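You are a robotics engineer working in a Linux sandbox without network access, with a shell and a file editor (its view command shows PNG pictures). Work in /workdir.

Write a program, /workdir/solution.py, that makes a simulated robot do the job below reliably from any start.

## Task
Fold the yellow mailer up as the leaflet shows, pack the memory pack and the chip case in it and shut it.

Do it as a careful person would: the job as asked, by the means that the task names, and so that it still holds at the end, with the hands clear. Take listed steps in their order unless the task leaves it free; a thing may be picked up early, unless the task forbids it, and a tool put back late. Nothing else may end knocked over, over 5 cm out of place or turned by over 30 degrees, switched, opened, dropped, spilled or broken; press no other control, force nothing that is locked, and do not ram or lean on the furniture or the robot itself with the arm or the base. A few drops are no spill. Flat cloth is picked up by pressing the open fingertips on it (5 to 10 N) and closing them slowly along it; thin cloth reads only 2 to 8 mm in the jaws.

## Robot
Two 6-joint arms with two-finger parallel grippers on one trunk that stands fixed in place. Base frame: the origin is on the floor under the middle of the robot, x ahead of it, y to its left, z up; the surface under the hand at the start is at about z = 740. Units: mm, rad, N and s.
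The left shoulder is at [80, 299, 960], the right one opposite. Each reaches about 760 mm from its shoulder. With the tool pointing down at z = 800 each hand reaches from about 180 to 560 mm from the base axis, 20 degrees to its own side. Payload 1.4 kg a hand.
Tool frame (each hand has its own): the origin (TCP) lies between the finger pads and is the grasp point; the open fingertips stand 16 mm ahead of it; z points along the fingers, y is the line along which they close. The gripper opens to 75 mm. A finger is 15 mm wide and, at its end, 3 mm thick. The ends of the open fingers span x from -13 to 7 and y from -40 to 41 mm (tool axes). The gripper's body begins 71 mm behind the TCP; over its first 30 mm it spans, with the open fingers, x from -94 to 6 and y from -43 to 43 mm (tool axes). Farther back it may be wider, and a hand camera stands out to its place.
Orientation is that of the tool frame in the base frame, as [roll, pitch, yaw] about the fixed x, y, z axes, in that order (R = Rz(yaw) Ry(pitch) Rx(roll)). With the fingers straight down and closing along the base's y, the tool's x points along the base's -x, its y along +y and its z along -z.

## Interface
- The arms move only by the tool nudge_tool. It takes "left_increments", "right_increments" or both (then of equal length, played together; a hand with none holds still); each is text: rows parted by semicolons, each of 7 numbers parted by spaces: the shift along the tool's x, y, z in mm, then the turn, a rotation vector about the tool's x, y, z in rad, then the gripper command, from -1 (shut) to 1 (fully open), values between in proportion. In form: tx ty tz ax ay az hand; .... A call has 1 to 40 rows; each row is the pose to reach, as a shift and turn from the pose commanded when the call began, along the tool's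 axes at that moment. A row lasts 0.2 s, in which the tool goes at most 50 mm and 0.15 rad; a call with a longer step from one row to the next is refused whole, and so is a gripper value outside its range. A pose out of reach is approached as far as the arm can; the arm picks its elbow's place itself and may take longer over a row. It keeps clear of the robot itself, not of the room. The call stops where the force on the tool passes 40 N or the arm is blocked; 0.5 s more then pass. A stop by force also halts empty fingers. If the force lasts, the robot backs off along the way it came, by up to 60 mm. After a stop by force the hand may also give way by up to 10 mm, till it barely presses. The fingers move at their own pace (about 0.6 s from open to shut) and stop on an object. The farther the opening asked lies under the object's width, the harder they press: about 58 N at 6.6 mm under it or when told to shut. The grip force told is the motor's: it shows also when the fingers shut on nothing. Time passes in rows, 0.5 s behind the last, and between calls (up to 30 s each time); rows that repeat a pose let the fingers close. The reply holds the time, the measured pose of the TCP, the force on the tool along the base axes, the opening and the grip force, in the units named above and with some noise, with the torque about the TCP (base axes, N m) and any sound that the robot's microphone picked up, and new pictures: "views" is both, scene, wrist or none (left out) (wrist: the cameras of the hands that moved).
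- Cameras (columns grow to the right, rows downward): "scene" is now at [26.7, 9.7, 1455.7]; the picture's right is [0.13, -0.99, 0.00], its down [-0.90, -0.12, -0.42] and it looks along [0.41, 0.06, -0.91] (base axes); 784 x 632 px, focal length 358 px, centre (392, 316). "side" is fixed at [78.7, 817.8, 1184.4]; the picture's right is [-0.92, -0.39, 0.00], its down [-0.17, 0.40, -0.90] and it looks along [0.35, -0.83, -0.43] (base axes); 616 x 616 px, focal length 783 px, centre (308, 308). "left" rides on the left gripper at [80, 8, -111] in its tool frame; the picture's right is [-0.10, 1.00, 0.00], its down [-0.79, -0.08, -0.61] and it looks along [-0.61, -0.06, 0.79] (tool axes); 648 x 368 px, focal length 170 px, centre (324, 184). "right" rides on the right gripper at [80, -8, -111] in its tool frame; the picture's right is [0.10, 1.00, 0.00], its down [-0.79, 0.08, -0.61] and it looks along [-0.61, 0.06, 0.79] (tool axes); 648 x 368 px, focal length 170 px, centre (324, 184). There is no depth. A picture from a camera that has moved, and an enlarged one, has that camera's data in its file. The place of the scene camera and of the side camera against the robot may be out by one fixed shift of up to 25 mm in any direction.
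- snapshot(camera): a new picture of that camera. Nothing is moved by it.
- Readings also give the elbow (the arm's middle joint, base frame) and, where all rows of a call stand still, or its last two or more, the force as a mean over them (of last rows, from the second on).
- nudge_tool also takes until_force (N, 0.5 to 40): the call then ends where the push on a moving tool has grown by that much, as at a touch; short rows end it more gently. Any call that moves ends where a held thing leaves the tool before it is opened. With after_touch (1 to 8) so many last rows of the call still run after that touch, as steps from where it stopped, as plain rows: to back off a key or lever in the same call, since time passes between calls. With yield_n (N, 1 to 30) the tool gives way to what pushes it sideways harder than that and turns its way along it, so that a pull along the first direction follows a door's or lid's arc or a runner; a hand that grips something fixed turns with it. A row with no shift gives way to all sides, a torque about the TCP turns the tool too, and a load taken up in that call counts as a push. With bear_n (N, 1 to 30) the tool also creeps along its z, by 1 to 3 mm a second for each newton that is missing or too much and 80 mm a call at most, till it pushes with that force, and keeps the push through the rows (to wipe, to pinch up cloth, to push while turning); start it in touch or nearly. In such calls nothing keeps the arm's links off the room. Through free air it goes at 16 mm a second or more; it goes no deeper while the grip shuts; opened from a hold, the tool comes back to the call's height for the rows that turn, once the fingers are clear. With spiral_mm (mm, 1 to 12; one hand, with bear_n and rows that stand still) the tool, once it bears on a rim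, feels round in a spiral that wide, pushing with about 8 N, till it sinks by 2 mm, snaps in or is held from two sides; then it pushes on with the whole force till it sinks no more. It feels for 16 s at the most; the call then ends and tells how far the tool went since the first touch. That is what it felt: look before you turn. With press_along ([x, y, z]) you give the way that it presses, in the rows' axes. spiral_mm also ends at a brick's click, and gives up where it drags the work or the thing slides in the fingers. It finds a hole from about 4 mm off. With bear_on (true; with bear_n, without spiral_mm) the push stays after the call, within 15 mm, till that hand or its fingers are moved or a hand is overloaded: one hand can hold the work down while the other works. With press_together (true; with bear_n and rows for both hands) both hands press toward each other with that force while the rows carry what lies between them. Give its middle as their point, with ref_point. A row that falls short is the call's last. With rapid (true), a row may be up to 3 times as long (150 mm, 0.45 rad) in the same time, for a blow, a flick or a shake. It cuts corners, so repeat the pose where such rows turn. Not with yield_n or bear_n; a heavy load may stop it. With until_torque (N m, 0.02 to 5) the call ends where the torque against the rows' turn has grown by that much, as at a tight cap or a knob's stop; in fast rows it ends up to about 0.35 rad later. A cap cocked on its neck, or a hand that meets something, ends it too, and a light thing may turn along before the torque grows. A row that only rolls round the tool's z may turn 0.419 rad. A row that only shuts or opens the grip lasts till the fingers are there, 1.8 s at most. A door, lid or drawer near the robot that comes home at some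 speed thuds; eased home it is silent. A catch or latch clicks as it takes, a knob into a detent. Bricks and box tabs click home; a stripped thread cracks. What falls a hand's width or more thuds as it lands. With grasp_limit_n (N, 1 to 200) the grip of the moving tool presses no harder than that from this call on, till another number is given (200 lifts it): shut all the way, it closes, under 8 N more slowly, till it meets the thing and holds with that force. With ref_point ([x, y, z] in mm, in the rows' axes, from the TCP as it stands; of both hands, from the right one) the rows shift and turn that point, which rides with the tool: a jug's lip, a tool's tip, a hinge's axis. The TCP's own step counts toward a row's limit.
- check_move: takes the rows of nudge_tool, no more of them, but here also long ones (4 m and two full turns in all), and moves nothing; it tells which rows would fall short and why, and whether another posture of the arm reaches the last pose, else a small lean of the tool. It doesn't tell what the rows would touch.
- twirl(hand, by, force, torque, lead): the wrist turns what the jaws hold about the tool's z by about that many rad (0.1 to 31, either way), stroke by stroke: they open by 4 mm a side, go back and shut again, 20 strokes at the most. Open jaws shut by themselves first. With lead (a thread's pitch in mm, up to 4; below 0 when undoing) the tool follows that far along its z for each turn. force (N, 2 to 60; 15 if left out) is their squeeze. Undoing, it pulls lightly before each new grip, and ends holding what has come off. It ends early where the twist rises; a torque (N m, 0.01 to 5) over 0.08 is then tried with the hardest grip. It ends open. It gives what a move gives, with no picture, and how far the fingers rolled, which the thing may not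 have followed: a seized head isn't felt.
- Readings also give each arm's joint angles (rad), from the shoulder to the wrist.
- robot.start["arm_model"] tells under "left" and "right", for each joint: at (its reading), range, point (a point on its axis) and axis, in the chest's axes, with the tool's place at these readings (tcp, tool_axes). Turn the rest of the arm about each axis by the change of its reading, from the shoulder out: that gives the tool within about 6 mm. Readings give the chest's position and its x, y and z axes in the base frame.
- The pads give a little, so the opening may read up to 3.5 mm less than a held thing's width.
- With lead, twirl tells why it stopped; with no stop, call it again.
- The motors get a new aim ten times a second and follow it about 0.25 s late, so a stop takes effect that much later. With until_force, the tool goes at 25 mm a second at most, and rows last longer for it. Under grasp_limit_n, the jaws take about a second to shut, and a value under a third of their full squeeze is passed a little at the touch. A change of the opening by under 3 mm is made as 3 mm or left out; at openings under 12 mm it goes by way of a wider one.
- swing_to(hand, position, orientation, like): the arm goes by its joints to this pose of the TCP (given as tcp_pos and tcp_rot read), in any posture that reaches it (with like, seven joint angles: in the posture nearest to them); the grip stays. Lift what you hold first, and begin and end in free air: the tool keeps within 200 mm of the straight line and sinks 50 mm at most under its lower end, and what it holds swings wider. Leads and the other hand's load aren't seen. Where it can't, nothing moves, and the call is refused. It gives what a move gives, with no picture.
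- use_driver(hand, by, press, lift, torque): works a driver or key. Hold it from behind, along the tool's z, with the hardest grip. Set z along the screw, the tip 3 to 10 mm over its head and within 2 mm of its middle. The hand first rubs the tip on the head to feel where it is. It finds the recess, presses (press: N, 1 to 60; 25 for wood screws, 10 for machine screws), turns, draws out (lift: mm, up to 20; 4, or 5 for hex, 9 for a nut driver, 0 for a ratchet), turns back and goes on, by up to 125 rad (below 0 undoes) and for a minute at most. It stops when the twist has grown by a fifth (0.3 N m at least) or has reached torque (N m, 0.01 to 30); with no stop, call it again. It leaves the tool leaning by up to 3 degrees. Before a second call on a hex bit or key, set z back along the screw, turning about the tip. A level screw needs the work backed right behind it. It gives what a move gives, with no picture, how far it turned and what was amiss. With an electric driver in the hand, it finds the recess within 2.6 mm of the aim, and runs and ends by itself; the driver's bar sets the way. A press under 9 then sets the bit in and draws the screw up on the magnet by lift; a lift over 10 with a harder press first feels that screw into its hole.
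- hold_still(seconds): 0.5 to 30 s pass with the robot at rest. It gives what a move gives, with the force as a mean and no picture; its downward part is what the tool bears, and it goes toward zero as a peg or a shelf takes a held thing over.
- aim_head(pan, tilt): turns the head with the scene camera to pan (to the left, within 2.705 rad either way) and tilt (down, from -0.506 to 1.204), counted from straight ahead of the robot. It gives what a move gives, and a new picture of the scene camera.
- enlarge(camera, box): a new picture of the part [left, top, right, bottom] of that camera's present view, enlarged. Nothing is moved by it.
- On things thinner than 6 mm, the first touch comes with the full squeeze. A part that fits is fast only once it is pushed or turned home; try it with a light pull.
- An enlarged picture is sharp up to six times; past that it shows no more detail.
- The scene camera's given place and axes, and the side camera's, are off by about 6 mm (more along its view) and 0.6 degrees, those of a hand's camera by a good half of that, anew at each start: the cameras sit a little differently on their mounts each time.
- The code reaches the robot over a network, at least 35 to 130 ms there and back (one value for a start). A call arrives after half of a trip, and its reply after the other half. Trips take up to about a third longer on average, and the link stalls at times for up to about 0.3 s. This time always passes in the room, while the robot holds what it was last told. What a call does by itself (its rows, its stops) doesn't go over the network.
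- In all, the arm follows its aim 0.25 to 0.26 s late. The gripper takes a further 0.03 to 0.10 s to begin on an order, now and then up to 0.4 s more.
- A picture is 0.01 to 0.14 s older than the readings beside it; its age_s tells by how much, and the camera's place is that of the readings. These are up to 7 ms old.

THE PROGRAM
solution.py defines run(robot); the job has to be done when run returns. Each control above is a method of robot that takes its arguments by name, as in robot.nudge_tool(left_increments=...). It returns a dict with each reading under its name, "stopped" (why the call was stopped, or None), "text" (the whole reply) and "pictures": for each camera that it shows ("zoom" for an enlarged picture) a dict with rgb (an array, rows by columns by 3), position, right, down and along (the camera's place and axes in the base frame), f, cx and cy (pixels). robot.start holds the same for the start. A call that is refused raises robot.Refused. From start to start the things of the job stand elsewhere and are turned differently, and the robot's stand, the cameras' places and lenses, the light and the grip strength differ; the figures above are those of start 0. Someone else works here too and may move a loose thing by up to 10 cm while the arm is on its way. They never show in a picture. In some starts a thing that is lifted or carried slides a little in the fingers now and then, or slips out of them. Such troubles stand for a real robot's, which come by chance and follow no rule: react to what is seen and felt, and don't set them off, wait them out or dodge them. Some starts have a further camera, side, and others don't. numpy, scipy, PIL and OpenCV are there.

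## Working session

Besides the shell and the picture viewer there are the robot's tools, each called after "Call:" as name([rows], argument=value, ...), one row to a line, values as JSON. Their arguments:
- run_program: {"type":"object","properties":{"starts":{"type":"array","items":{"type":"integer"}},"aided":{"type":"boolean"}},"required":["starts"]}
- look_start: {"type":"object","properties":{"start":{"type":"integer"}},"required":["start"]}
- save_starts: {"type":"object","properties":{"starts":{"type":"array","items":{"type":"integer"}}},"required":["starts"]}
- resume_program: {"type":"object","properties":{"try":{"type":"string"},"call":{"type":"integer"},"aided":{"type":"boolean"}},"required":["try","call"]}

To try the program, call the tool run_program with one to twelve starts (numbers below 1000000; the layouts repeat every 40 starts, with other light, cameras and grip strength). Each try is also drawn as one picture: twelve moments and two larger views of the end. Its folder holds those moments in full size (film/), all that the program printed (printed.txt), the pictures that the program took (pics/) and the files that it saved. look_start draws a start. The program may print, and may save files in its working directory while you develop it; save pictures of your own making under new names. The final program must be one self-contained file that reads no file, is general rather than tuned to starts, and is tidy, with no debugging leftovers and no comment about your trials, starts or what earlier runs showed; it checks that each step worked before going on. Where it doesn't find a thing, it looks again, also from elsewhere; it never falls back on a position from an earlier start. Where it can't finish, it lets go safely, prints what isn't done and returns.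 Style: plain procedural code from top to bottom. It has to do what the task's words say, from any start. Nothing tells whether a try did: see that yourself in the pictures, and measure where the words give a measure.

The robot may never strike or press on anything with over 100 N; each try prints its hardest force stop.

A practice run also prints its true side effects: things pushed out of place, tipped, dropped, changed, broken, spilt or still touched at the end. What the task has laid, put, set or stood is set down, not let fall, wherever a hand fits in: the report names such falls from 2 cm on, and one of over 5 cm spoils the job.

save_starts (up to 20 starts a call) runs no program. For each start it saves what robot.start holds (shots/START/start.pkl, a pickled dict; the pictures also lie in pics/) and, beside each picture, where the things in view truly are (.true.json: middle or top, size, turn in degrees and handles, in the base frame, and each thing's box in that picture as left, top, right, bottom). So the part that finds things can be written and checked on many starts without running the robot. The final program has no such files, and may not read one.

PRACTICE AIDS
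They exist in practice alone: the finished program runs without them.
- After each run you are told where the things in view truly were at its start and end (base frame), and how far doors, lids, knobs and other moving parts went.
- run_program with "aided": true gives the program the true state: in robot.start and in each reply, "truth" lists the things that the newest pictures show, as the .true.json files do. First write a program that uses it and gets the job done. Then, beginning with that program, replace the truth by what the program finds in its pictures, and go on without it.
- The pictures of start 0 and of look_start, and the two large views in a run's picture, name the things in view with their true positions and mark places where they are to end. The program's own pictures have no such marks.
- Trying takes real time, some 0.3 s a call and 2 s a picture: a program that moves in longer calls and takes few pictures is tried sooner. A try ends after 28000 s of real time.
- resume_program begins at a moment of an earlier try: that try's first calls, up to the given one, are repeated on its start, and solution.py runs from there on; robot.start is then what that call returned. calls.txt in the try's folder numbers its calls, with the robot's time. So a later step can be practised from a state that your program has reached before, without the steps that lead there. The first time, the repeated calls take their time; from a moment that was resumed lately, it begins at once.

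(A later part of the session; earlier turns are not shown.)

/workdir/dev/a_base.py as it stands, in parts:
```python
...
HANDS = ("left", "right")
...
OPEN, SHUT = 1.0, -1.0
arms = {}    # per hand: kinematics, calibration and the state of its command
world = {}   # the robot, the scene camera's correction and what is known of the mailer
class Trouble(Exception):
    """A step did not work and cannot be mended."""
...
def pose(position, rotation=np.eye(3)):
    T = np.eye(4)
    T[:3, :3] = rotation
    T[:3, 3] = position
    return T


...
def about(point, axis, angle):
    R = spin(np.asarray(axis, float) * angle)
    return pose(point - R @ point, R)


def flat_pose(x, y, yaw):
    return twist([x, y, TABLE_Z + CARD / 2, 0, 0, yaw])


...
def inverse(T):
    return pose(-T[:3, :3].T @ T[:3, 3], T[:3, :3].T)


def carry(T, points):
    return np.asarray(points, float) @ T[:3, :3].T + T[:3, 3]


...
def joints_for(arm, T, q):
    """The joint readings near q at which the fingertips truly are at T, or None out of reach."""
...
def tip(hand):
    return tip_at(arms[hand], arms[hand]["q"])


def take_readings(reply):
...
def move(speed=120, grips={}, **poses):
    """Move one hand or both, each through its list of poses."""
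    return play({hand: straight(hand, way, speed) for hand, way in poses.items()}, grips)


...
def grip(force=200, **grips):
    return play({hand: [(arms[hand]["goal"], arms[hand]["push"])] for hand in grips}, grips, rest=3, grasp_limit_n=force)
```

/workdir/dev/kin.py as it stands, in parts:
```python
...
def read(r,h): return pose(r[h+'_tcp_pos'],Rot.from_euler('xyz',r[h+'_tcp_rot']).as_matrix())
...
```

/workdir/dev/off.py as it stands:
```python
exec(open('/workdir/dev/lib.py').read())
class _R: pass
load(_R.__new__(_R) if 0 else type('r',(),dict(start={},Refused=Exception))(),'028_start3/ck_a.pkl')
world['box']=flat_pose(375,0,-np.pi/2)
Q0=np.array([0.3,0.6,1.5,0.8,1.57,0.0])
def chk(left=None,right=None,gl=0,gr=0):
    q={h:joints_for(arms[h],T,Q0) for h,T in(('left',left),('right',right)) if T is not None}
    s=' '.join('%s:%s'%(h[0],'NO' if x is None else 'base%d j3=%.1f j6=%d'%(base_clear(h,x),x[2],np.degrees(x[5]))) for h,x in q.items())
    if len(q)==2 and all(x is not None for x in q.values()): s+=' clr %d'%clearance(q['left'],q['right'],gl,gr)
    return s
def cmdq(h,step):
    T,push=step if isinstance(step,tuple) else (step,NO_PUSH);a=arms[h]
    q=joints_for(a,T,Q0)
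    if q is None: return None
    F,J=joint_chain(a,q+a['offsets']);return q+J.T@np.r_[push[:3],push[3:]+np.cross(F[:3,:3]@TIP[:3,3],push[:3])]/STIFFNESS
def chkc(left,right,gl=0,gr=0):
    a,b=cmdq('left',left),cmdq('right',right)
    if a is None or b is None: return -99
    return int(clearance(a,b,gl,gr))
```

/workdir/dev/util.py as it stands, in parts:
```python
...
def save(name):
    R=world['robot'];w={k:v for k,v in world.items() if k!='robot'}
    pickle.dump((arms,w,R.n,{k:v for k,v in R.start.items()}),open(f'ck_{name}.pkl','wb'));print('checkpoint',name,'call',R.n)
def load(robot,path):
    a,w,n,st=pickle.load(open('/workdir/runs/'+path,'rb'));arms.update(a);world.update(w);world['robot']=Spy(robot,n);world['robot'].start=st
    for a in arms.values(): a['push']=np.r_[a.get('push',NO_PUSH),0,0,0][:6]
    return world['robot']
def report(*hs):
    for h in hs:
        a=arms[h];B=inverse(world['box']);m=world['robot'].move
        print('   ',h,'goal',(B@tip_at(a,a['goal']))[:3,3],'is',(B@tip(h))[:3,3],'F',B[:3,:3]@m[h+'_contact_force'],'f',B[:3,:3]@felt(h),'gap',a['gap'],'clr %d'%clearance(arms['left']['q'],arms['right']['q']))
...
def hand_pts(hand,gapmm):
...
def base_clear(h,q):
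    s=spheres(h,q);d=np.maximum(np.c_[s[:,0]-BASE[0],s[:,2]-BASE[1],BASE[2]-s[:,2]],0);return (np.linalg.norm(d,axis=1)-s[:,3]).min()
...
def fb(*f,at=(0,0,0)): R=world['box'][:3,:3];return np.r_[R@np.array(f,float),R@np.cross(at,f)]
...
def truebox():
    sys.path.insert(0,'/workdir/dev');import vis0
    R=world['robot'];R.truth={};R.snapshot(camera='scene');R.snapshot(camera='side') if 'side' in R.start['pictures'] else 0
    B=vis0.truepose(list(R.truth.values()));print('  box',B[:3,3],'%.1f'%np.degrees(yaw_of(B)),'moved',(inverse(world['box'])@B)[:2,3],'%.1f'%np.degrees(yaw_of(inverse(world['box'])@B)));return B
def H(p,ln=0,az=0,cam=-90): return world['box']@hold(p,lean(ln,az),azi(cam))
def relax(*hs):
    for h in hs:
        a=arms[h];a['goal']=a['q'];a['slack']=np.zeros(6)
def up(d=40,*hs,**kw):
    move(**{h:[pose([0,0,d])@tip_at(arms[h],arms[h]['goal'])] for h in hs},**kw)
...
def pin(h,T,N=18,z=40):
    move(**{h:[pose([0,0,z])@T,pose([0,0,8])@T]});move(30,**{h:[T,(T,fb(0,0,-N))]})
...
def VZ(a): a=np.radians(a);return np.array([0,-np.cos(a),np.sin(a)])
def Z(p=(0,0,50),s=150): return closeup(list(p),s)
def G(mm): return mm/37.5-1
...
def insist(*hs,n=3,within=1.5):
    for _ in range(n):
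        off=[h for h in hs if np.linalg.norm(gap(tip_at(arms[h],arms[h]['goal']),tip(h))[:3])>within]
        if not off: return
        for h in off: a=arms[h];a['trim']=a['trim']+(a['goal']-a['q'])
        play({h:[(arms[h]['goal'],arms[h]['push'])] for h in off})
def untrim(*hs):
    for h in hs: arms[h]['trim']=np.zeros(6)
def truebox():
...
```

View /tmp/m.png

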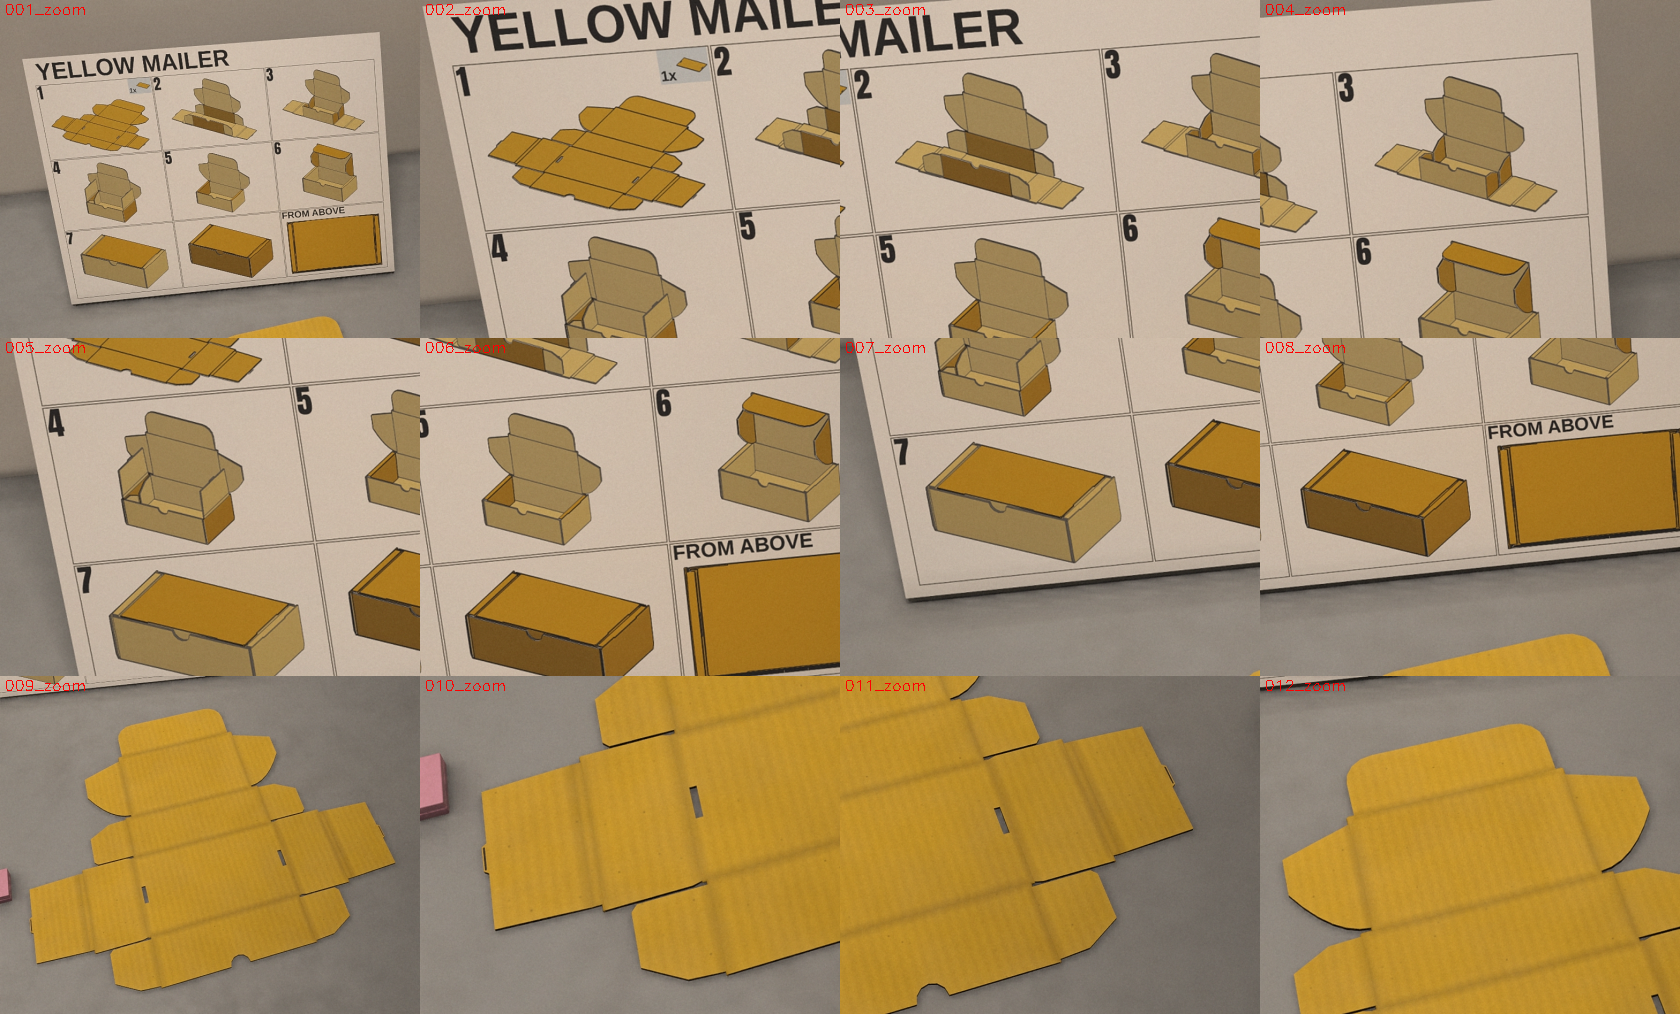

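```bash
cd /workdir; cat > dev/c_model.py <<'EOF'

# ---------------------------------------------------------------- the mailer
# Mailer frame: origin in the middle of the floor, u to the right, v toward the lid, z up.

def both_halves(half):
    return half + [(-u, v) for u, v in half[::-1]]


def mailer_panels():
    """Each panel's parent, a point of its crease, the way it leads off from there and its flat outline."""
    panels = {
        "floor": (None, None, None, both_halves([(90.8, -51.5), (90.8, 51.5)])),
        "front": ("floor", (0, -51.5), (0, -1), both_halves([(0, -101), (7, -103.5), (10, -110.3), (87.5, -110.3), (87.5, -51.5)])),
        "back": ("floor", (0, 51.5), (0, 1), both_halves([(87.5, 51.5), (87.5, 110.6)])),
        "lid": ("back", (0, 110.6), (0, 1), both_halves([(79.2, 110.6), (79.2, 210.4)])),
        "tuck": ("lid", (0, 210.4), (0, 1), both_halves([(74.7, 210.4), (74.7, 240.6), (72.6, 250.2), (63.9, 259.3), (53.7, 262.2)]))}
    ear = [(87.5, 54.5), (130.3, 54.5), (134.4, 58.6), (134.4, 92.3), (109.5, 106.6), (87.5, 108.3)]
    flaps = {
        "front ear": ("front", 87.5, [(u, -v) for u, v in ear[::-1]]),
        "back ear": ("back", 87.5, ear),
        "wing": ("lid", 79.2, [(79.2, 112.8), (87.9, 114.1), (97.1, 118.1), (107.5, 126.2), (118, 138), (129, 154.5),
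                               (129, 185.4), (79.2, 202.9)]),
        "outer": ("floor", 90.8, [(90.8, -52.9), (149.8, -52.9), (149.8, 52.9), (90.8, 52.9)]),
        "top": ("outer", 149.8, [(149.8, -49), (156.5, -49), (156.5, 49), (149.8, 49)]),
        "inner": ("top", 156.5, [(156.5, -49), (212.9, -45.8), (212.9, -10), (216.5, -9), (216.5, 9), (212.9, 10),
                                 (212.9, 45.8), (156.5, 49)])}
    for hand, side in zip(HANDS, (-1, 1)):
        for name, (parent, u, outline) in flaps.items():
            panels[hand + " " + name] = (parent if parent in panels else hand + " " + parent, (side * u, 0), (side, 0),
                                         [(side * u, v) for u, v in outline[::side]])
    return panels


PANELS = mailer_panels()


def panel_poses(folds):
    """What carries each panel from the flat blank to its place at these folds (degrees), in the mailer frame."""
    poses = {}
    for name, (parent, point, way, _) in PANELS.items():
        poses[name] = np.eye(4) if parent is None else poses[parent] @ about(
            np.array([*point, 0.0]), [way[1], -way[0], 0], np.radians(folds.get(name, 0)))
    return poses
EOF
cat >> dev/util.py <<'EOF'
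TN={'front':'front wall','back':'back wall','lid':'lid','tuck':'tuck flap'}
for _h in HANDS: TN.update({_h+' front ear':_h+' front ear',_h+' back ear':_h+' back ear',_h+' wing':_h+' lid wing',_h+' outer':_h+' outer wall',_h+' top':_h+' wall top',_h+' inner':_h+' inner wall'})
def boxclear(T,g,folds,hand='right',n=3):
    "smallest distances of the hand (fingertip pose T, world) to the panels"
    h=hand_pts(hand,g);P=carry(inverse(world['box'])@T,h[:,:3]);out=[]
    for name,M in panel_poses(folds).items():
        p=carry(inverse(M),P);poly=np.array(PANELS[name][3],np.float32)
        d=np.array([max(0,-cv2.pointPolygonTest(poly,(float(a),float(b)),True)) for a,b in p[:,:2]])
        D=np.hypot(d,p[:,2])-h[:,3]-1.4;i=D.argmin();out.append((D[i],name,-h[i,2]))
    D=P[:,2]+1.4-h[:,3];out.append((D.min(),'table',-h[D.argmin(),2]))
    return ' '.join('%s:%d@%d'%(''.join(w[0] for w in nm.split()) if ' ' in nm else nm,d,z) for d,nm,z in sorted(out)[:n])
EOF
cat dev/lib.py; grep -h '"name"' -o shots/3/pics/*side*.true.json | head -1; python3 - <<'EOF'
import json,glob
s=set()
for f in glob.glob('/workdir/shots/*/pics/*.true.json'):
    for t in json.load(open(f))['things']: s.add(t['name'])
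print(sorted(s))
EOF
cat > /tmp/t.py <<'EOF'
exec(open('/workdir/dev/off.py').read())
back=np.array([0,51.5,0])
for g in (75,40):
  for ln,az in ((6,-90),(12,-50)):
    for pl,cam in (([-10,92,1.4],180),([-10,92,1.4],-150),([-10,92,1.4],-120),([-25,92,1.4],-150),([-25,92,1.4],180)):
        L=(H(pl,28,178,cam),fb(0,-3,-15));out=[]
        for a,N in ((0,8),(25,8),(45,6),(55,5),(65,5)):
            T=H(np.array([24,0,0])+back+161.8*VZ(a),ln,az,0)@pose([0,-g/2,0]);f=fb(*(N*(-VZ(a+4)+[-.15,0,0])+2*VZ(a+90)),at=[0,-g/2,-3])
            out.append(chkc(L,(T,f),0,g))
        print(g,ln,pl,cam,out,chk(L[0]))
EOF
python3 /tmp/t.py
```

```text
import glob as _g
for _f in sorted(_g.glob('/workdir/dev/[a-h]_*.py'))+['/workdir/dev/util.py']: exec(open(_f).read())
"name"
['chip case', 'memory pack', 'yellow mailer', 'yellow mailer back wall', 'yellow mailer front wall', 'yellow mailer inside', 'yellow mailer left back ear', 'yellow mailer left front ear', 'yellow mailer left inner wall', 'yellow mailer left lid wing', 'yellow mailer left outer wall', 'yellow mailer left wall top', 'yellow mailer lid', 'yellow mailer right back ear', 'yellow mailer right front ear', 'yellow mailer right inner wall', 'yellow mailer right lid wing', 'yellow mailer right outer wall', 'yellow mailer right wall top', 'yellow mailer tuck flap']
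75 6 [-10, 92, 1.4] 180 [6, -14, -11, -20, -17] l:base277 j3=1.2 j6=-55
75 6 [-10, 92, 1.4] -150 [21, -1, 6, -5, -14] l:base260 j3=1.1 j6=-24
75 6 [-10, 92, 1.4] -120 [31, 12, 19, 11, 4] l:base232 j3=1.0 j6=2
75 6 [-25, 92, 1.4] -150 [29, 8, 14, 5, -1] l:base260 j3=1.1 j6=-26
75 6 [-25, 92, 1.4] 180 [6, -4, 0, -7, -11] l:base278 j3=1.3 j6=-56
75 12 [-10, 92, 1.4] 180 [6, 17, 0, -6, -4] l:base277 j3=1.2 j6=-55
75 12 [-10, 92, 1.4] -150 [39, 28, 15, 10, 3] l:base260 j3=1.1 j6=-24
75 12 [-10, 92, 1.4] -120 [50, 44, 30, 24, 22] l:base232 j3=1.0 j6=2
75 12 [-25, 92, 1.4] -150 [48, 38, 28, 20, 14] l:base260 j3=1.1 j6=-26
75 12 [-25, 92, 1.4] 180 [12, 26, 10, 5, 7] l:base278 j3=1.3 j6=-56
40 6 [-10, 92, 1.4] 180 [27, -2, -4, 1, -14] l:base277 j3=1.2 j6=-55
40 6 [-10, 92, 1.4] -150 [37, 5, 4, 13, 1] l:base260 j3=1.1 j6=-24
40 6 [-10, 92, 1.4] -120 [42, 20, 20, 27, 16] l:base232 j3=1.0 j6=2
40 6 [-25, 92, 1.4] -150 [44, 15, 12, 20, 13] l:base260 j3=1.1 j6=-26
40 6 [-25, 92, 1.4] 180 [34, 5, 2, 10, -3] l:base278 j3=1.3 j6=-56
40 12 [-10, 92, 1.4] 180 [40, 23, 24, 12, 0] l:base277 j3=1.2 j6=-55
40 12 [-10, 92, 1.4] -150 [51, 35, 36, 25, 13] l:base260 j3=1.1 j6=-24
40 12 [-10, 92, 1.4] -120 [60, 49, 50, 41, 30] l:base232 j3=1.0 j6=2
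40 12 [-25, 92, 1.4] -150 [61, 44, 44, 36, 26] l:base260 j3=1.1 j6=-26
40 12 [-25, 92, 1.4] 180 [43, 34, 34, 22, 10] l:base278 j3=1.3 j6=-56
```

```bash
cd /workdir; cat > /tmp/t.py <<'EOF'
exec(open('/workdir/dev/off.py').read())
world['box']=B=flat_pose(385,0,-np.pi/2)
back=np.array([0,51.5,0]);u=np.array([26,0,0])
def tilt(a): return B@about(back,[-1,0,0],np.radians(a))
P=lambda a,w,s=38:H(u+back+103*VZ(a)+s*VZ(w),90-w,-90,0)
for pl,cam in (([-25,92,1.4],-150),([-25,95,1.4],-135),([-25,92,1.4],-165)):
    L=(H(pl,28,178,cam),fb(0,-3,-15));print(pl,cam)
    print([chkc(L,(H(u+back+161.8*VZ(a),12,-50,0)@pose([0,-20,0]),fb(*(N*(-VZ(a+4)+[-.2,0,0])+2*VZ(a+90)),at=[0,-20,-3])),0,40) for a,N in ((0,7),(25,7),(35,6),(45,5))])
    for a,w in((16,38),(40,45),(55,50),(65,58)):
        world['box']=tilt(a);c=boxclear(L[0],0,dict(back=a,front=w-a),'left');world['box']=B
        print(a,w,chkc(L,(P(a,w),fb(*2*VZ(a+90)))),c,chk(None,P(a,w)))
print(chk(None,pose(B[:3,:3]@[0,-32,-5])@P(16,38)))
print('pins')
F=lambda w,s=50,f=0:(H(np.array([55,-51.5,0])+s*VZ(w)+4.5*VZ(w-90),20,-10,0),fb(*(f*VZ(w+90))))
for pl in([-45,5,1.4],[-45,15,1.4],[-55,10,1.4]):
  for az,cam in((180,180),(-170,-165),(-165,-150),(-160,-135)):
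    L=(H(pl,28,az,cam),fb(0,0,-15))
    print(pl,az,cam,[chkc(L,F(w,f=f)) for w,f in((35,0),(90,3),(135,3))],boxclear(L[0],0,dict(back=92,front=81),'left',4),'|',boxclear(L[0],0,dict(back=30,front=135),'left'))
EOF
python3 /tmp/t.py
```

```text
[-25, 92, 1.4] -150
[59, 46, 46, 47]
16 38 135 back:-2@1 table:11@1 lid:12@1 r:base33 j3=2.2 j6=-26
40 45 89 back:-2@1 lid:12@1 table:24@1 r:base85 j3=2.1 j6=-30
55 50 57 back:-2@1 lid:12@1 li:30@137 r:base122 j3=2.0 j6=-33
65 58 34 back:-2@1 lid:12@1 li:17@137 r:base158 j3=1.8 j6=-36
[-25, 95, 1.4] -135
[64, 54, 55, 55]
16 38 142 back:-1@1 lid:9@1 table:12@1 r:base33 j3=2.2 j6=-26
40 45 91 back:-1@1 lid:9@1 table:26@1 r:base85 j3=2.1 j6=-30
55 50 61 back:-1@1 lid:9@1 lo:21@137 r:base122 j3=2.0 j6=-33
65 58 42 back:-1@1 lo:6@137 lt:6@137 r:base158 j3=1.8 j6=-36
[-25, 92, 1.4] -165
[54, 39, 38, 40]
16 38 124 back:-2@1 table:11@1 lid:13@1 r:base33 j3=2.2 j6=-26
40 45 88 back:-2@1 lid:13@1 table:25@1 r:base85 j3=2.1 j6=-30
55 50 53 back:-2@1 lid:13@1 table:31@1 r:base122 j3=2.0 j6=-33
65 58 28 back:-2@1 lid:13@1 table:34@1 r:base158 j3=1.8 j6=-36
r:base10 j3=2.2 j6=-18
pins
[-45, 5, 1.4] 180 180 [51, 49, 34] lid:-4@97 lw:-3@97 floor:-2@1 table:0@1 | floor:-2@1 table:0@1 front:1@46
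[-45, 5, 1.4] -170 -165 [58, 58, 39] lid:-12@97 floor:-2@1 lw:0@97 table:0@1 | floor:-2@1 front:-1@46 table:0@1
[-45, 5, 1.4] -165 -150 [74, 63, 44] lid:-10@75 lw:-6@97 floor:-2@1 table:0@1 | front:-2@46 floor:-2@1 table:0@1
[-45, 5, 1.4] -160 -135 [85, 75, 53] lid:-13@125 lw:-6@97 tuck:-3@125 floor:-2@1 | front:-3@46 floor:-2@1 table:0@1
[-45, 15, 1.4] 180 180 [58, 54, 35] lid:-13@97 lw:-13@97 floor:-2@1 tuck:0@150 | floor:-2@1 table:0@1 front:11@56
[-45, 15, 1.4] -170 -165 [65, 60, 42] lid:-12@97 lw:-9@97 floor:-2@1 table:0@1 | floor:-2@1 table:0@1 front:8@46
[-45, 15, 1.4] -165 -150 [81, 67, 46] lid:-11@125 lw:-7@97 tuck:-5@125 floor:-2@1 | floor:-2@1 table:0@1 front:7@46
[-45, 15, 1.4] -160 -135 [91, 80, 55] lid:-13@97 lw:-10@97 tuck:-4@150 back:-2@46 | floor:-2@1 table:0@1 front:6@46
[-55, 10, 1.4] 180 180 [60, 57, 42] lid:-9@97 lw:-8@97 floor:-2@1 table:0@1 | floor:-2@1 table:0@1 front:6@46
[-55, 10, 1.4] -170 -165 [66, 62, 46] lid:-12@97 lw:-6@97 floor:-2@1 table:0@1 | floor:-2@1 table:0@1 front:3@46
[-55, 10, 1.4] -165 -150 [81, 68, 50] lid:-12@97 lw:-12@97 tuck:-2@125 floor:-2@1 | floor:-2@1 table:0@1 front:2@46
[-55, 10, 1.4] -160 -135 [93, 81, 59] lid:-11@125 lw:-11@97 tuck:-2@125 floor:-2@1 | floor:-2@1 table:0@1 front:1@46
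```

```bash
cd /workdir; cat > dev/s1.py <<'EOF'
BACK=np.array([0,51.5,0]);FRONT=np.array([0,-51.5,0])
def shift(T,*d): return pose(world['box'][:3,:3]@np.array(d,float))@T
def lift_front():
    u=np.array([26,0,0]);g=40;at=np.array([0,-g/2,-3])
    L=H([-25,93,1.4],28,178,-150)
    pad=lambda p:H(p,12,-50,0)@pose([0,-g/2,0])
    A=lambda a,N,Ft:(pad(u+BACK+161.8*VZ(a)+[0,0,-1.4]),fb(*(N*(-VZ(a+4*min(a/15,1))+[-.2,0,0])+Ft*VZ(a+90)),at=at))
    T=pad([26,-117,-1.4])
    move(left=[shift(L,0,0,40),shift(L,0,0,8)],right=[shift(T,0,0,40),shift(T,0,0,8)],grips=dict(left=SHUT,right=G(g)))
    move(30,left=[L,(L,fb(0,0,-15))],right=[T,(T,fb(0,0,-3,at=at))])
    move(30,right=[A(0,7,-3)],left=[(L,fb(0,-3,-15))])
    move(50,right=[A(0,7,0),A(5,7,.8),A(10,7,1.6),A(15,7,2.2),A(25,7,2.2),A(35,6,2),A(45,5,1.8)]);report('right');Z()
    move(60,right=[A(35,5,1),A(25,2,0),A(22,0,0),shift(A(22,0,0)[0],0,-15,0)],left=[(L,fb(0,0,-15))]);Z()
    P=lambda a,w,s=38:H(u+BACK+103*VZ(a)+s*VZ(w),90-w,-90,0)
    move(right=[shift(P(16,38),0,-25,35),shift(P(16,38),0,-25,-5),P(16,38)],grips=dict(right=OPEN));Z()
    grip(right=SHUT);report('right');Z()
    if arms['right']['gap']<.5: raise Trouble('missed')
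    lever=lambda a,w:(P(a,w),fb(*2.1*VZ(a+90)))
    move(60,right=[lever(30,40),lever(45,46),lever(60,54)]);report('right');Z();robot_wait(2)
    move(60,right=[lever(45,50),P(34,48)]);Z()
    move(left=[L,shift(L,-15,0,25),shift(L,-60,-30,110)]);Z()
    bend=lambda a,w:(P(a,w),fb(0,0,-2.9,at=-103*VZ(a)-38*VZ(w)))
    move(60,right=[bend(26,58),bend(16,70),bend(8,80),bend(0,90),(P(0,90),fb(0,0,-4))]);report('right');Z()
    L=H([-55,15,1.4],28,-165,-150)
    move(left=[shift(L,0,0,70),shift(L,0,0,8)]);move(30,left=[L,(L,fb(0,0,-15))])
    grip(right=OPEN);up(40,'right');Z()
def robot_wait(s): take_readings(world['robot'].hold_still(seconds=s))
def overfold_front():
    F=lambda w,s=50,f=0:(H(np.array([55,-51.5,0])+s*VZ(w)+4.5*VZ(w-90),20,-10,0),fb(*(f*VZ(w+90))))
    move(right=[shift(F(35)[0],0,0,45)],grips=dict(right=SHUT));move(right=[F(35)])
    move(60,right=[F(55),F(75,f=1),F(90,f=2),F(105,f=3),F(120,f=3.5),F(135,f=3.5)]);report('right');Z();insist('right');report('right');Z()
    robot_wait(4);untrim('right')
    move(60,right=[F(x) for x in(120,100,80,65)]);up(60,'right');Z()
def unpin(h,d=100): relax(h);up(d,h)
def W(a,u,r,d,ln=45,az=0,f=0):
    return H(np.array([u,51.5,0])+r*VZ(180-a)+d*VZ(270-a),ln,az,-90),fb(*(f*VZ(90-a)))
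def raise_back(a0=30):
    L=H([-40,-3,1.4],28,-150,180);unpin('left',30);pin('left',L,15,30)
    move(right=[shift(W(a0,150,118,35)[0],0,-40,90),W(a0,150,118,35),W(a0,108,118,35)]);Z()
    move(60,right=[W(a0+10,105,114,28,f=1),W(55,98,105,20,f=2),W(70,85,100,12,az=6,f=2.5),W(85,70,105,7,az=12,f=2.5),W(97,60,110,7,az=12,f=2.5)]);report('right');Z()
    robot_wait(3)
    move(60,right=[W(85,60,110,7,az=12),W(70,70,105,12,az=12),W(55,80,100,20,az=12)]);Z()
def overfold_back():
    L=H([-115,15,1.4],28,180,-120);unpin('left',70);pin('left',L,16,70)
    move(60,right=[W(70,70,105,12,az=12,f=1),W(85,50,115,7,az=12,f=2),W(100,40,120,7,az=12,f=2.5),W(115,40,120,7,az=12,f=2.5),W(128,40,120,7,az=12,f=2.5),W(138,40,120,7,az=12,f=2.5)]);report('right');Z()
    robot_wait(4)
    move(60,right=[W(a,40,120,7,az=12) for a in(125,110,95,80,70)]);move(right=[shift(W(70,40,120,7,az=12)[0],120,0,40)]);Z()
EOF
cat > /tmp/t.py <<'EOF'
exec(open('/workdir/dev/off.py').read());exec(open('/workdir/dev/s1.py').read())
for x in (388,405):
  world['box']=B=flat_pose(x,0,-np.pi/2)
  L=(H([-40,-3,1.4],28,-150,180),fb(0,0,-15));print(boxclear(L[0],0,dict(back=98,front=81),'left',4))
  for a,w in ((30,W(30,150,118,35)),(30,W(30,108,118,35)),(40,W(40,105,114,28)),(55,W(55,98,105,20)),(70,W(70,85,100,12,az=6)),(85,W(85,70,105,7,az=12)),(97,W(97,60,110,7,az=12)),(57,W(55,80,100,20,az=12))):
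    print(a,chk(None,w[0]),chkc(L,w),boxclear(w[0],0,dict(back=a,front=81)))
  L=(H([-115,15,1.4],28,180,-120),fb(0,0,-15))
  for a in(85,110,138):
    w=W(a,40,120,7,az=12,f=2.5);print(a,chk(None,w[0]),chkc(L,w),boxclear(w[0],0,dict(back=a,front=81)),'|',boxclear(L[0],0,dict(back=a,front=81),'left',4))
EOF
python3 /tmp/t.py
```

```text
floor:-2@1 table:0@1 front:8@97 lfe:13@97
30 r:NO -99 table:28@1 rw:34@8 lid:74@1
30 r:NO -99 rw:1@46 table:28@1 lid:39@1
40 r:base242 j3=0.5 j6=12 214 rw:-1@46 lid:32@1 tuck:51@16
55 r:base270 j3=0.9 j6=14 183 rw:-6@46 lid:21@1 back:45@1
70 r:base257 j3=1.0 j6=13 152 rw:-4@46 lid:6@1 tuck:37@46
85 r:base247 j3=1.1 j6=12 121 lid:0@1 rw:1@16 tuck:22@46
97 r:base230 j3=1.3 j6=15 102 lid:0@1 rw:5@16 tuck:18@46
57 r:NO -99 rw:0@56 lid:15@8 tuck:33@56
85 r:base255 j3=1.0 j6=17 155 lid:0@1 tuck:3@46 rw:4@46 | lw:-11@97 lbe:-4@46 lo:-1@1 table:1@1
110 r:base209 j3=1.4 j6=20 165 lid:0@1 rw:16@36 tuck:18@36 | lw:-6@97 lbe:-3@26 lo:-1@1 table:1@1
138 r:base151 j3=1.8 j6=23 181 lid:1@1 rw:23@36 tuck:29@16 | lbe:-2@16 lo:-1@1 table:1@1 floor:19@1
floor:-2@1 table:0@1 front:8@97 lfe:13@97
30 r:NO -99 table:28@1 rw:34@8 lid:74@1
30 r:NO -99 rw:1@46 table:28@1 lid:39@1
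40 r:NO -99 rw:-1@46 lid:32@1 tuck:51@16
55 r:base264 j3=0.7 j6=14 183 rw:-6@46 lid:21@1 back:45@1
70 r:base273 j3=0.8 j6=12 151 rw:-4@46 lid:6@1 tuck:37@46
85 r:base263 j3=0.9 j6=12 121 lid:0@1 rw:1@16 tuck:22@46
97 r:base245 j3=1.1 j6=14 103 lid:0@1 rw:5@16 tuck:18@46
57 r:NO -99 rw:0@56 lid:15@8 tuck:33@56
85 r:base270 j3=0.8 j6=16 156 lid:0@1 tuck:3@46 rw:4@46 | lw:-11@97 lbe:-4@46 lo:-1@1 table:1@1
110 r:base223 j3=1.3 j6=19 165 lid:0@1 rw:16@36 tuck:18@36 | lw:-6@97 lbe:-3@26 lo:-1@1 table:1@1
138 r:base165 j3=1.7 j6=22 181 lid:1@1 rw:23@36 tuck:29@16 | lbe:-2@16 lo:-1@1 table:1@1 floor:19@1
```

```bash
cd /workdir; cat >> dev/off.py <<'EOF'
def bc(T,g,folds,hand='right',skip=(),zmin=0):
    h=hand_pts(hand,g);h=h[-h[:,2]>=zmin];P=carry(inverse(world['box'])@T,h[:,:3]);best=(P[:,2]+1.4-h[:,3]).min() if 'table' not in skip else 99
    for name,M in panel_poses(folds).items():
        if name in skip: continue
        p=carry(inverse(M),P);near=np.abs(p[:,2])-h[:,3]-1.4<best
        if not near.any(): continue
        poly=np.array(PANELS[name][3],np.float32)
        d=np.array([max(0,-cv2.pointPolygonTest(poly,(float(a),float(b)),True)) for a,b in p[near,:2]])
        best=min(best,(np.hypot(d,p[near,2])-h[near,3]-1.4).min())
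    return best
def reach(h,T,m=12):
    "margin of reach: elbow angle at the box shifted by m away, base clearance at the box shifted near"
    q=joints_for(arms[h],pose([m,0,0])@T,Q0);q2=joints_for(arms[h],pose([-m,0,0])@T,Q0)
    return None if q is None or q2 is None else (round(q[2],2),int(base_clear(h,q2)))
EOF
cat > /tmp/t.py <<'EOF'
exec(open('/workdir/dev/off.py').read());exec(open('/workdir/dev/s1.py').read())
world['box']=B=flat_pose(393,0,-np.pi/2)
res=[]
for u in(-80,-50,-20):
 for az in(-90,-110,-130,-150):
  for cam in range(130,260,15):
    T=H([u,-33,1.4],30,az,cam)
    if reach('left',T) is None: continue
    c=min(bc(T,0,dict(back=a,lid=6,front=57),'left',('floor','table'),15) for a in(110,122,133))
    res.append((round(c,1),u,az,cam,reach('left',T)))
for r in sorted(res)[::-1][:8]: print(r)
print()
for a in(22,30,36):
  for ln,az,cam in((45,-25,-90),(45,-40,-100),(50,-35,-90),(50,-45,-110),(45,-30,-45)):
    w=H(np.array([100,51.5,0])+112*VZ(180-a)+(a-5)*VZ(270-a),ln,az,cam)
    print(a,ln,az,cam,reach('right',w),boxclear(w,0,dict(back=a,front=57)))
EOF
python3 /tmp/t.py
```

```text
(np.float64(-8.4), -20, -110, 130, (np.float64(2.15), 78))
(np.float64(-8.4), -50, -110, 130, (np.float64(2.26), 77))
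(np.float64(-8.4), -80, -110, 130, (np.float64(2.37), 76))
(np.float64(-9.1), -20, -90, 145, (np.float64(1.94), 82))
(np.float64(-9.1), -50, -90, 145, (np.float64(2.07), 81))
(np.float64(-9.1), -80, -90, 145, (np.float64(2.19), 80))
(np.float64(-10.0), -80, -150, 160, (np.float64(2.31), 106))
(np.float64(-10.3), -20, -90, 130, (np.float64(1.99), 73))

22 45 -25 -90 (np.float64(1.25), 250) rw:-3@26 lid:21@1 table:25@1
22 45 -40 -100 (np.float64(1.53), 235) rw:-3@26 lid:21@8 table:25@1
22 50 -35 -90 (np.float64(1.53), 236) rw:-4@26 lid:21@1 table:24@1
22 50 -45 -110 (np.float64(1.69), 230) rw:-4@26 lid:20@1 table:25@1
22 45 -30 -45 (np.float64(1.42), 269) rw:-3@26 lid:18@16 table:24@1
30 45 -25 -90 (np.float64(1.26), 249) rw:-4@36 lid:26@8 table:33@1
30 45 -40 -100 (np.float64(1.53), 235) rw:-5@36 lid:24@16 table:33@1
30 50 -35 -90 (np.float64(1.54), 235) rw:-4@36 lid:25@8 table:32@1
30 50 -45 -110 (np.float64(1.7), 229) rw:-4@36 lid:24@16 table:33@1
30 45 -30 -45 (np.float64(1.42), 269) rw:-4@36 lid:18@16 tuck:31@36
36 45 -25 -90 (np.float64(1.26), 249) rw:-4@46 lid:29@16 table:39@1
36 45 -40 -100 (np.float64(1.54), 234) rw:-4@36 lid:27@16 table:39@1
36 50 -35 -90 (np.float64(1.54), 234) rw:-5@36 lid:28@16 table:39@1
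36 50 -45 -110 (np.float64(1.7), 229) rw:-4@36 lid:26@16 table:39@1
36 45 -30 -45 (np.float64(1.43), 268) rw:-4@36 lid:20@26 tuck:26@36
```

```bash
cd /workdir; python3 - <<'EOF'
import re
s=open('dev/s1.py').read()
s=s[:s.index('def raise_back')]+'''def raise_back(a0=30):
    L=H([-40,-6,1.4],28,-150,180);unpin('left',30);pin('left',L,15,30)
    move(right=[shift(W(a0,150,105,30,az=-30)[0],0,-40,90),W(a0,150,105,30,az=-30),W(a0,102,115,30,az=-30)]);Z()
    move(60,right=[W(a0+10,100,114,28,az=-28,f=1),W(55,95,108,24,az=-18,f=2),W(70,85,102,16,az=-5,f=2),W(85,70,105,7,az=10,f=2),W(97,60,110,7,az=12,f=2)]);report('right');Z()
    robot_wait(3)
    move(60,right=[W(85,60,110,7,az=12),W(70,75,105,14,az=0),W(55,90,105,24,az=-15)]);Z()
def overfold_back():
    L=H([-138,-18,1.4],28,180,-90);unpin('left',70);pin('left',L,16,70)
    move(60,right=[W(70,75,105,14,az=0,f=1),W(85,55,115,7,az=12,f=1),W(100,40,120,7,az=12,f=1.5),W(115,40,120,7,az=12,f=1.5),W(128,40,120,7,az=12,f=1.5),W(138,40,120,7,az=12,f=1.5)]);report('right');Z()
    robot_wait(4);Z()
    move(60,right=[W(a,40,120,7,az=12) for a in(125,110,95,80)]+[W(70,50,115,10,az=5),W(70,150,115,10,az=0)]);Z()
'''
open('dev/s1.py','w').write(s)
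EOF
cat > /tmp/t.py <<'EOF'
exec(open('/workdir/dev/off.py').read());exec(open('/workdir/dev/s1.py').read())
world['box']=B=flat_pose(393,0,-np.pi/2)
L=H([-138,-18,1.4],28,180,-90);print(reach('left',L),[boxclear(L,0,dict(back=a,lid=5,front=81),'left',4) for a in(60,90,110,135)])
for w in (W(40,100,114,28,az=-28,f=1),W(55,95,108,24,az=-18,f=2),W(70,85,102,16,az=-5,f=2),W(85,70,105,7,az=10,f=2),W(55,90,105,24,az=-15),W(70,75,105,14,az=0,f=1),W(70,50,115,10,az=5),W(70,150,115,10,az=0)): print(reach('right',w[0]))
EOF
python3 /tmp/t.py
cat > dev/x2.py <<'EOF'
def run(robot):
    robot=load(robot,'032_start3/ck_flat.pkl')
    lift_front();save('a');world['box']=truebox()
    overfold_front();save('b')
    raise_back();save('c')
    overfold_back();truebox();save('d')
EOF
cat > dev/build.sh <<'EOF'
#!/bin/bash
# build.sh scripts... : library parts + dev helpers + scripts -> solution.py
cd /workdir; cat dev/[a-h]_*.py dev/util.py "$@" > solution.py; python3 -m py_compile solution.py
EOF
dev/build.sh dev/s1.py dev/x2.py
```

```text
(np.float64(1.8), 118) ['lo:0@1 table:1@1 lt:6@8 li:12@8', 'lo:0@1 table:1@1 lt:6@8 li:12@8', 'lo:0@1 table:1@1 lt:6@8 li:12@8', 'lo:0@1 table:1@1 lt:6@8 li:12@8']
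(np.float64(1.34), 243)
(np.float64(1.28), 238)
(np.float64(1.17), 234)
(np.float64(0.98), 237)
(np.float64(1.22), 240)
(np.float64(1.01), 244)
(np.float64(0.77), 257)
(np.float64(0.97), 248)
```

Call:
resume_program(try="032_start3", call=73, aided=true)

```text
start 3: the program crashed; ended at 134 s after 9 calls; force stops 0; side effects: mailer back is still touched; picture: runs/043_start3/film.png
truly, at the start (base frame, mm): yellow mailer middle [456.0, -36.0, 741.0], turned -83.0 degrees; memory pack middle [476.0, 263.0, 748.0], turned 97.0 degrees; yellow mailer inside top [460.0, -35.0, 743.0], turned -83.0 degrees; chip case middle [499.0, -374.0, 748.0], turned 36.0 degrees; yellow mailer left inner wall middle [434.0, 148.0, 741.0], turned to -0.0 degrees (shut 90.0, open 0.0); yellow mailer right inner wall middle [479.0, -220.0, 741.0], turned to -0.0 degrees (shut 90.0, open 0.0)
truly, at the end (base frame, mm): yellow mailer middle [388.0, -1.0, 742.0], turned -88.0 degrees; memory pack middle [476.0, 263.0, 748.0], turned 97.0 degrees; yellow mailer inside top [392.0, 0.0, 743.0], turned -88.0 degrees; chip case middle [499.0, -374.0, 748.0], turned 36.0 degrees; yellow mailer back wall middle [469.0, 2.0, 741.0], turned to 0.3 degrees (shut 90.0, open 0.0); yellow mailer left back ear middle [465.0, 112.0, 742.0], turned to 0.2 degrees (shut 90.0, open 0.0); yellow mailer lid middle [549.0, 4.0, 742.0], turned to 0.3 degrees (shut 90.0, open 0.0); yellow mailer front wall middle [308.0, -3.0, 742.0], turned to 0.1 degrees (shut 90.0, open 0.0); yellow mailer left lid wing middle [546.0, 105.0, 742.0], turned to 0.3 degrees (shut 90.0, open 0.0); yellow mailer right front ear middle [312.0, -113.0, 742.0], turned to 0.0 degrees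 (shut 90.0, open 0.0); yellow mailer left outer wall middle [385.0, 120.0, 742.0], turned to 0.3 degrees (shut 90.0, open 0.0); yellow mailer right back ear middle [471.0, -108.0, 742.0], turned to 0.1 degrees (shut 90.0, open 0.0); yellow mailer tuck flap middle [624.0, 6.0, 742.0], turned to 0.0 degrees (shut 90.0, open 0.0); yellow mailer left wall top middle [384.0, 153.0, 742.0], turned to 1.0 degrees (shut 90.0, open 0.0); yellow mailer right lid wing middle [552.0, -97.0, 742.0], turned to 0.1 degrees (shut 90.0, open 0.0); yellow mailer left front ear middle [306.0, 107.0, 742.0], turned to 0.2 degrees (shut 90.0, open 0.0)
truly, parts that move: yellow mailer left inner wall turns from 90 (shut) to 0 (open) degrees: -0 at the start, -0 to -0 on the way, 0 at the end; yellow mailer right inner wall turns from 90 (shut) to 0 (open) degrees: -0 at the start, -0 to -0 on the way, -0 at the end; yellow mailer right outer wall turns from 90 (shut) to 0 (open) degrees: 0 at the start, 0 to 0.1 on the way, 0.1 at the end; yellow mailer left outer wall turns from 90 (shut) to 0 (open) degrees: -0 at the start, -0 to 0.3 on the way, 0.3 at the end; yellow mailer right wall top turns from 90 (shut) to 0 (open) degrees: 1.1 at the start, 1.1 to 1.1 on the way, 1.1 at the end; yellow mailer left wall top turns from 90 (shut) to 0 (open) degrees: 1 at the start, 1 to 1 on the way, 1 at the end; yellow mailer right back ear turns from 90 (shut) to 0 (open) degrees: 0.1 at the start, 0.1 to 0.1 on the way, 0.1 at the end; yellow mailer left back ear turns from 90 (shut) to 0 (open) degrees: 0.2 at the start, 0.2 to 0.2 on the way, 0.2 at the end
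    right goal [ 26.  -43.2 116.2] is [ 14.8 -15.5 121.1] F [ 5.3 -6.5 -1. ] f [ 0.3 -0.2  0.1] gap 40.1 clr 46
  Z79 bw=0.3 llw=0.3 low=0.3 lwt=1 lid=0.3
  Z81 bw=0.3 llw=0.3 low=0.3 lwt=1 lid=0.3
   call 82 ["right hand out of reach, approached as far as the arm can: row 12 (row 12: the arm would meet the robot's body; short by 17.0 mm and 0.0 rad)"]
Traceback (most recent call last):
  File "solution.py", line 646, in run
    lift_front();save('a');world['box']=truebox()
    ~~~~~~~~~~^^
  File "solution.py", line 611, in lift_front
    move(right=[shift(P(16,38),0,-25,35),shift(P(16,38),0,-25,-5),P(16,38)],grips=dict(right=OPEN));Z()
    ~~~~^^^^^^^^^^^^^^^^^^^^^^^^^^^^^^^^^^^^^^^^^^^^^^^^^^^^^^^^^^^^^^^^^^^^^^^^^^^^^^^^^^^^^^^^^^^
  File "solution.py", line 229, in move
    return play({hand: straight(hand, way, speed) for hand, way in poses.items()}, grips)
  File "solution.py", line 204, in play
    raise Trouble("the arm was stopped: %s" % reply["stopped"])
<run_path>.Trouble: the arm was stopped: None
```

```bash
cd /workdir; cat > dev/x2.py <<'EOF'
def run(robot):
    robot=load(robot,'032_start3/ck_flat.pkl')
    u=np.array([26,0,0])
    L=H([-25,93,1.4],28,178,-150)
    move(left=[shift(L,0,0,40),shift(L,0,0,8)],grips=dict(left=SHUT));move(30,left=[L,(L,fb(0,-3,-15))])
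    for g,ln,az,dn,N in((40,12,-50,3,7),(40,9,-90,3,7),(40,5,-90,3,7),(75,6,-90,3,7),(40,12,-50,5,6),(40,6,-30,3,7)):
        at=np.array([0,-g/2,-3]);print(g,ln,az,dn,N)
        pad=lambda p:H(p,ln,az,0)@pose([0,-g/2,0])
        A=lambda a,N,Ft:(pad(u+BACK+161.8*VZ(a)+[0,0,-1.4]),fb(*(N*(-VZ(a+4*min(a/15,1))+[-.2,0,0])+Ft*VZ(a+90)),at=at))
        T=pad([26,-117,-1.4])
        def rep(): print('     pad',(inverse(world['box'])@tip('right')@pose([0,g/2,0]))[:3,3])
        move(right=[shift(T,0,0,40),shift(T,0,0,8)],grips=dict(right=G(g)))
        move(30,right=[T,(T,fb(0,0,-dn,at=at))]);rep()
        move(30,right=[A(0,N,-dn)]);rep();Z([26,-110,5],20)
        move(50,right=[A(0,N,0)]);rep()
        move(50,right=[A(5,N,.8),A(9,N,1.5)]);rep();Z([26,-110,25],40)
        move(50,right=[A(5,2,0),A(3,0,0),shift(A(3,0,0)[0],0,-20,10)])
EOF
dev/build.sh dev/s1.py dev/x2.py
```

```text
(no output)
```

Call:
resume_program(try="032_start3", call=73, aided=true)

```text
start 3: the program crashed; ended at 141 s after 17 calls; force stops 0; side effects: mailer front is still touched; mailer back is still touched; picture: runs/044_start3/film.png
truly, at the start (base frame, mm): yellow mailer middle [456.0, -36.0, 741.0], turned -83.0 degrees; memory pack middle [476.0, 263.0, 748.0], turned 97.0 degrees; yellow mailer inside top [460.0, -35.0, 743.0], turned -83.0 degrees; chip case middle [499.0, -374.0, 748.0], turned 36.0 degrees; yellow mailer left inner wall middle [434.0, 148.0, 741.0], turned to -0.0 degrees (shut 90.0, open 0.0); yellow mailer right inner wall middle [479.0, -220.0, 741.0], turned to -0.0 degrees (shut 90.0, open 0.0)
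truly, at the end (base frame, mm): yellow mailer middle [388.0, 0.0, 746.0], turned -88.0 degrees; memory pack middle [476.0, 263.0, 748.0], turned 97.0 degrees; yellow mailer inside top [393.0, 0.0, 747.0], turned -88.0 degrees; chip case middle [499.0, -374.0, 748.0], turned 36.0 degrees; yellow mailer front wall middle [308.0, -3.0, 753.0], turned to 1.3 degrees (shut 90.0, open 0.0); yellow mailer back wall middle [469.0, 2.0, 741.0], turned to 4.8 degrees (shut 90.0, open 0.0); yellow mailer lid middle [549.0, 4.0, 742.0], turned to 0.1 degrees (shut 90.0, open 0.0); yellow mailer left back ear middle [465.0, 112.0, 742.0], turned to 0.2 degrees (shut 90.0, open 0.0); yellow mailer right front ear middle [312.0, -113.0, 753.0], turned to 0.1 degrees (shut 90.0, open 0.0); yellow mailer left lid wing middle [546.0, 105.0, 742.0], turned to 0.3 degrees (shut 90.0, open 0.0); yellow mailer left outer wall middle [385.0, 120.0, 746.0], turned to 0.6 degrees (shut 90.0, open 0.0); yellow mailer right outer wall middle [392.0, -121.0, 746.0], turned to 0.2 degrees (shut 90.0, open 0.0); yellow mailer left front ear middle [306.0, 107.0, 753.0], turned to 0.2 degrees (shut 90.0, open 0.0); yellow mailer right back ear middle [471.0, -108.0, 742.0], turned to 0.1 degrees (shut 90.0, open 0.0); yellow mailer tuck flap middle [624.0, 6.0, 742.0], turned to -0.0 degrees (shut 90.0, open 0.0); yellow mailer left wall top middle [384.0, 153.0, 747.0], turned to 1.0 degrees (shut 90.0, open 0.0)
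truly, parts that move: yellow mailer left inner wall turns from 90 (shut) to 0 (open) degrees: -0 at the start, -0 to -0 on the way, 0 at the end; yellow mailer right inner wall turns from 90 (shut) to 0 (open) degrees: -0 at the start, -0 to -0 on the way, -0 at the end; yellow mailer right outer wall turns from 90 (shut) to 0 (open) degrees: 0 at the start, 0 to 0.2 on the way, 0.2 at the end; yellow mailer left outer wall turns from 90 (shut) to 0 (open) degrees: -0 at the start, -0 to 0.6 on the way, 0.6 at the end; yellow mailer right wall top turns from 90 (shut) to 0 (open) degrees: 1.1 at the start, 1.1 to 1.1 on the way, 1.1 at the end; yellow mailer left wall top turns from 90 (shut) to 0 (open) degrees: 1 at the start, 1 to 1 on the way, 1 at the end; yellow mailer right back ear turns from 90 (shut) to 0 (open) degrees: 0.1 at the start, 0.1 to 0.1 on the way, 0.1 at the end; yellow mailer left back ear turns from 90 (shut) to 0 (open) degrees: 0.2 at the start, 0.2 to 0.2 on the way, 0.2 at the end
40 12 -50 3 7
     pad [  26.8 -119.2    0.5]
     pad [  25.4 -108.8    1. ]
  Z80 lwt=1
     pad [  25.3 -108.5    1.2]
     pad [  25.2 -106.7   23.1]
  Z83 bw=6.6 fw=2.3 llw=0.3 low=0.6 lwt=1
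40 9 -90 3 7
     pad [  27.  -118.4    0.4]
     pad [  26.2 -108.6    0.6]
  Z88 fw=1.1 llw=0.3 low=0.6 lwt=1
     pad [  26.1 -108.4    0.8]
   call 90 ['right hand out of reach, approached as far as the arm can: row 4 (row 4: the arm would meet the other arm; short by 7.0 mm and 0.0 rad)']
Traceback (most recent call last):
  File "solution.py", line 659, in run
    move(50,right=[A(5,N,.8),A(9,N,1.5)]);rep();Z([26,-110,25],40)
    ~~~~^^^^^^^^^^^^^^^^^^^^^^^^^^^^^^^^^
  File "solution.py", line 229, in move
    return play({hand: straight(hand, way, speed) for hand, way in poses.items()}, grips)
  File "solution.py", line 204, in play
    raise Trouble("the arm was stopped: %s" % reply["stopped"])
<run_path>.Trouble: the arm was stopped: None
```

```bash
cd /workdir; cat > dev/x2.py <<'EOF'
def run(robot):
    robot=load(robot,'032_start3/ck_flat.pkl')
    u=np.array([26,0,0])
    L=H([-25,93,1.4],28,178,-150)
    first=True
    for g,ln,az,dn,N,stop in((40,12,-50,3,7,0),(40,12,-50,3,7,0),(40,12,-50,3,7,1),(40,12,-50,5,5,0),(40,9,-20,3,7,0),(40,9,-20,3,5,0),(40,16,-60,3,7,0),(40,16,-60,3,5,0)):
        at=np.array([0,-g/2,-3]);print(g,ln,az,dn,N,stop)
        pad=lambda p:H(p,ln,az,0)@pose([0,-g/2,0])
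        A=lambda a,N,Ft:(pad(u+BACK+161.8*VZ(a)+[0,0,-1.4]),fb(*(N*(-VZ(a+4*min(a/15,1))+[-.2,0,0])+Ft*VZ(a+90)),at=at))
        T=pad([26,-117,-1.4])
        def rep(): print('     pad',(inverse(world['box'])@tip('right')@pose([0,g/2,0]))[:3,3])
        try:
            if first:
                move(left=[shift(L,0,0,40),shift(L,0,0,8)],right=[shift(T,0,0,40),shift(T,0,0,8)],grips=dict(left=SHUT,right=G(g)))
                move(30,left=[L,(L,fb(0,0,-15))],right=[T,(T,fb(0,0,-3,at=at))]);first=False
            else:
                move(right=[shift(T,0,0,40),shift(T,0,0,8)],grips=dict(right=G(g)))
                move(30,right=[T,(T,fb(0,0,-dn,at=at))])
            rep()
            move(30,right=[A(0,N,-dn)],left=[(L,fb(0,-3,-15))]);rep()
            if stop: move(50,right=[A(0,N,0)]);rep()
            move(50,right=[A(0,N,0),A(5,N,.8),A(10,N,1.6)]);rep();Z([26,-110,25],40)
            move(50,right=[A(5,2,0),A(3,0,0),shift(A(3,0,0)[0],0,-20,10)])
        except Trouble as e: print(e);up(30,'right')
        L2=H([-25,-60,1.4],28,178,-150)
EOF
dev/build.sh dev/s1.py dev/x2.py
```

```text
(no output)
```

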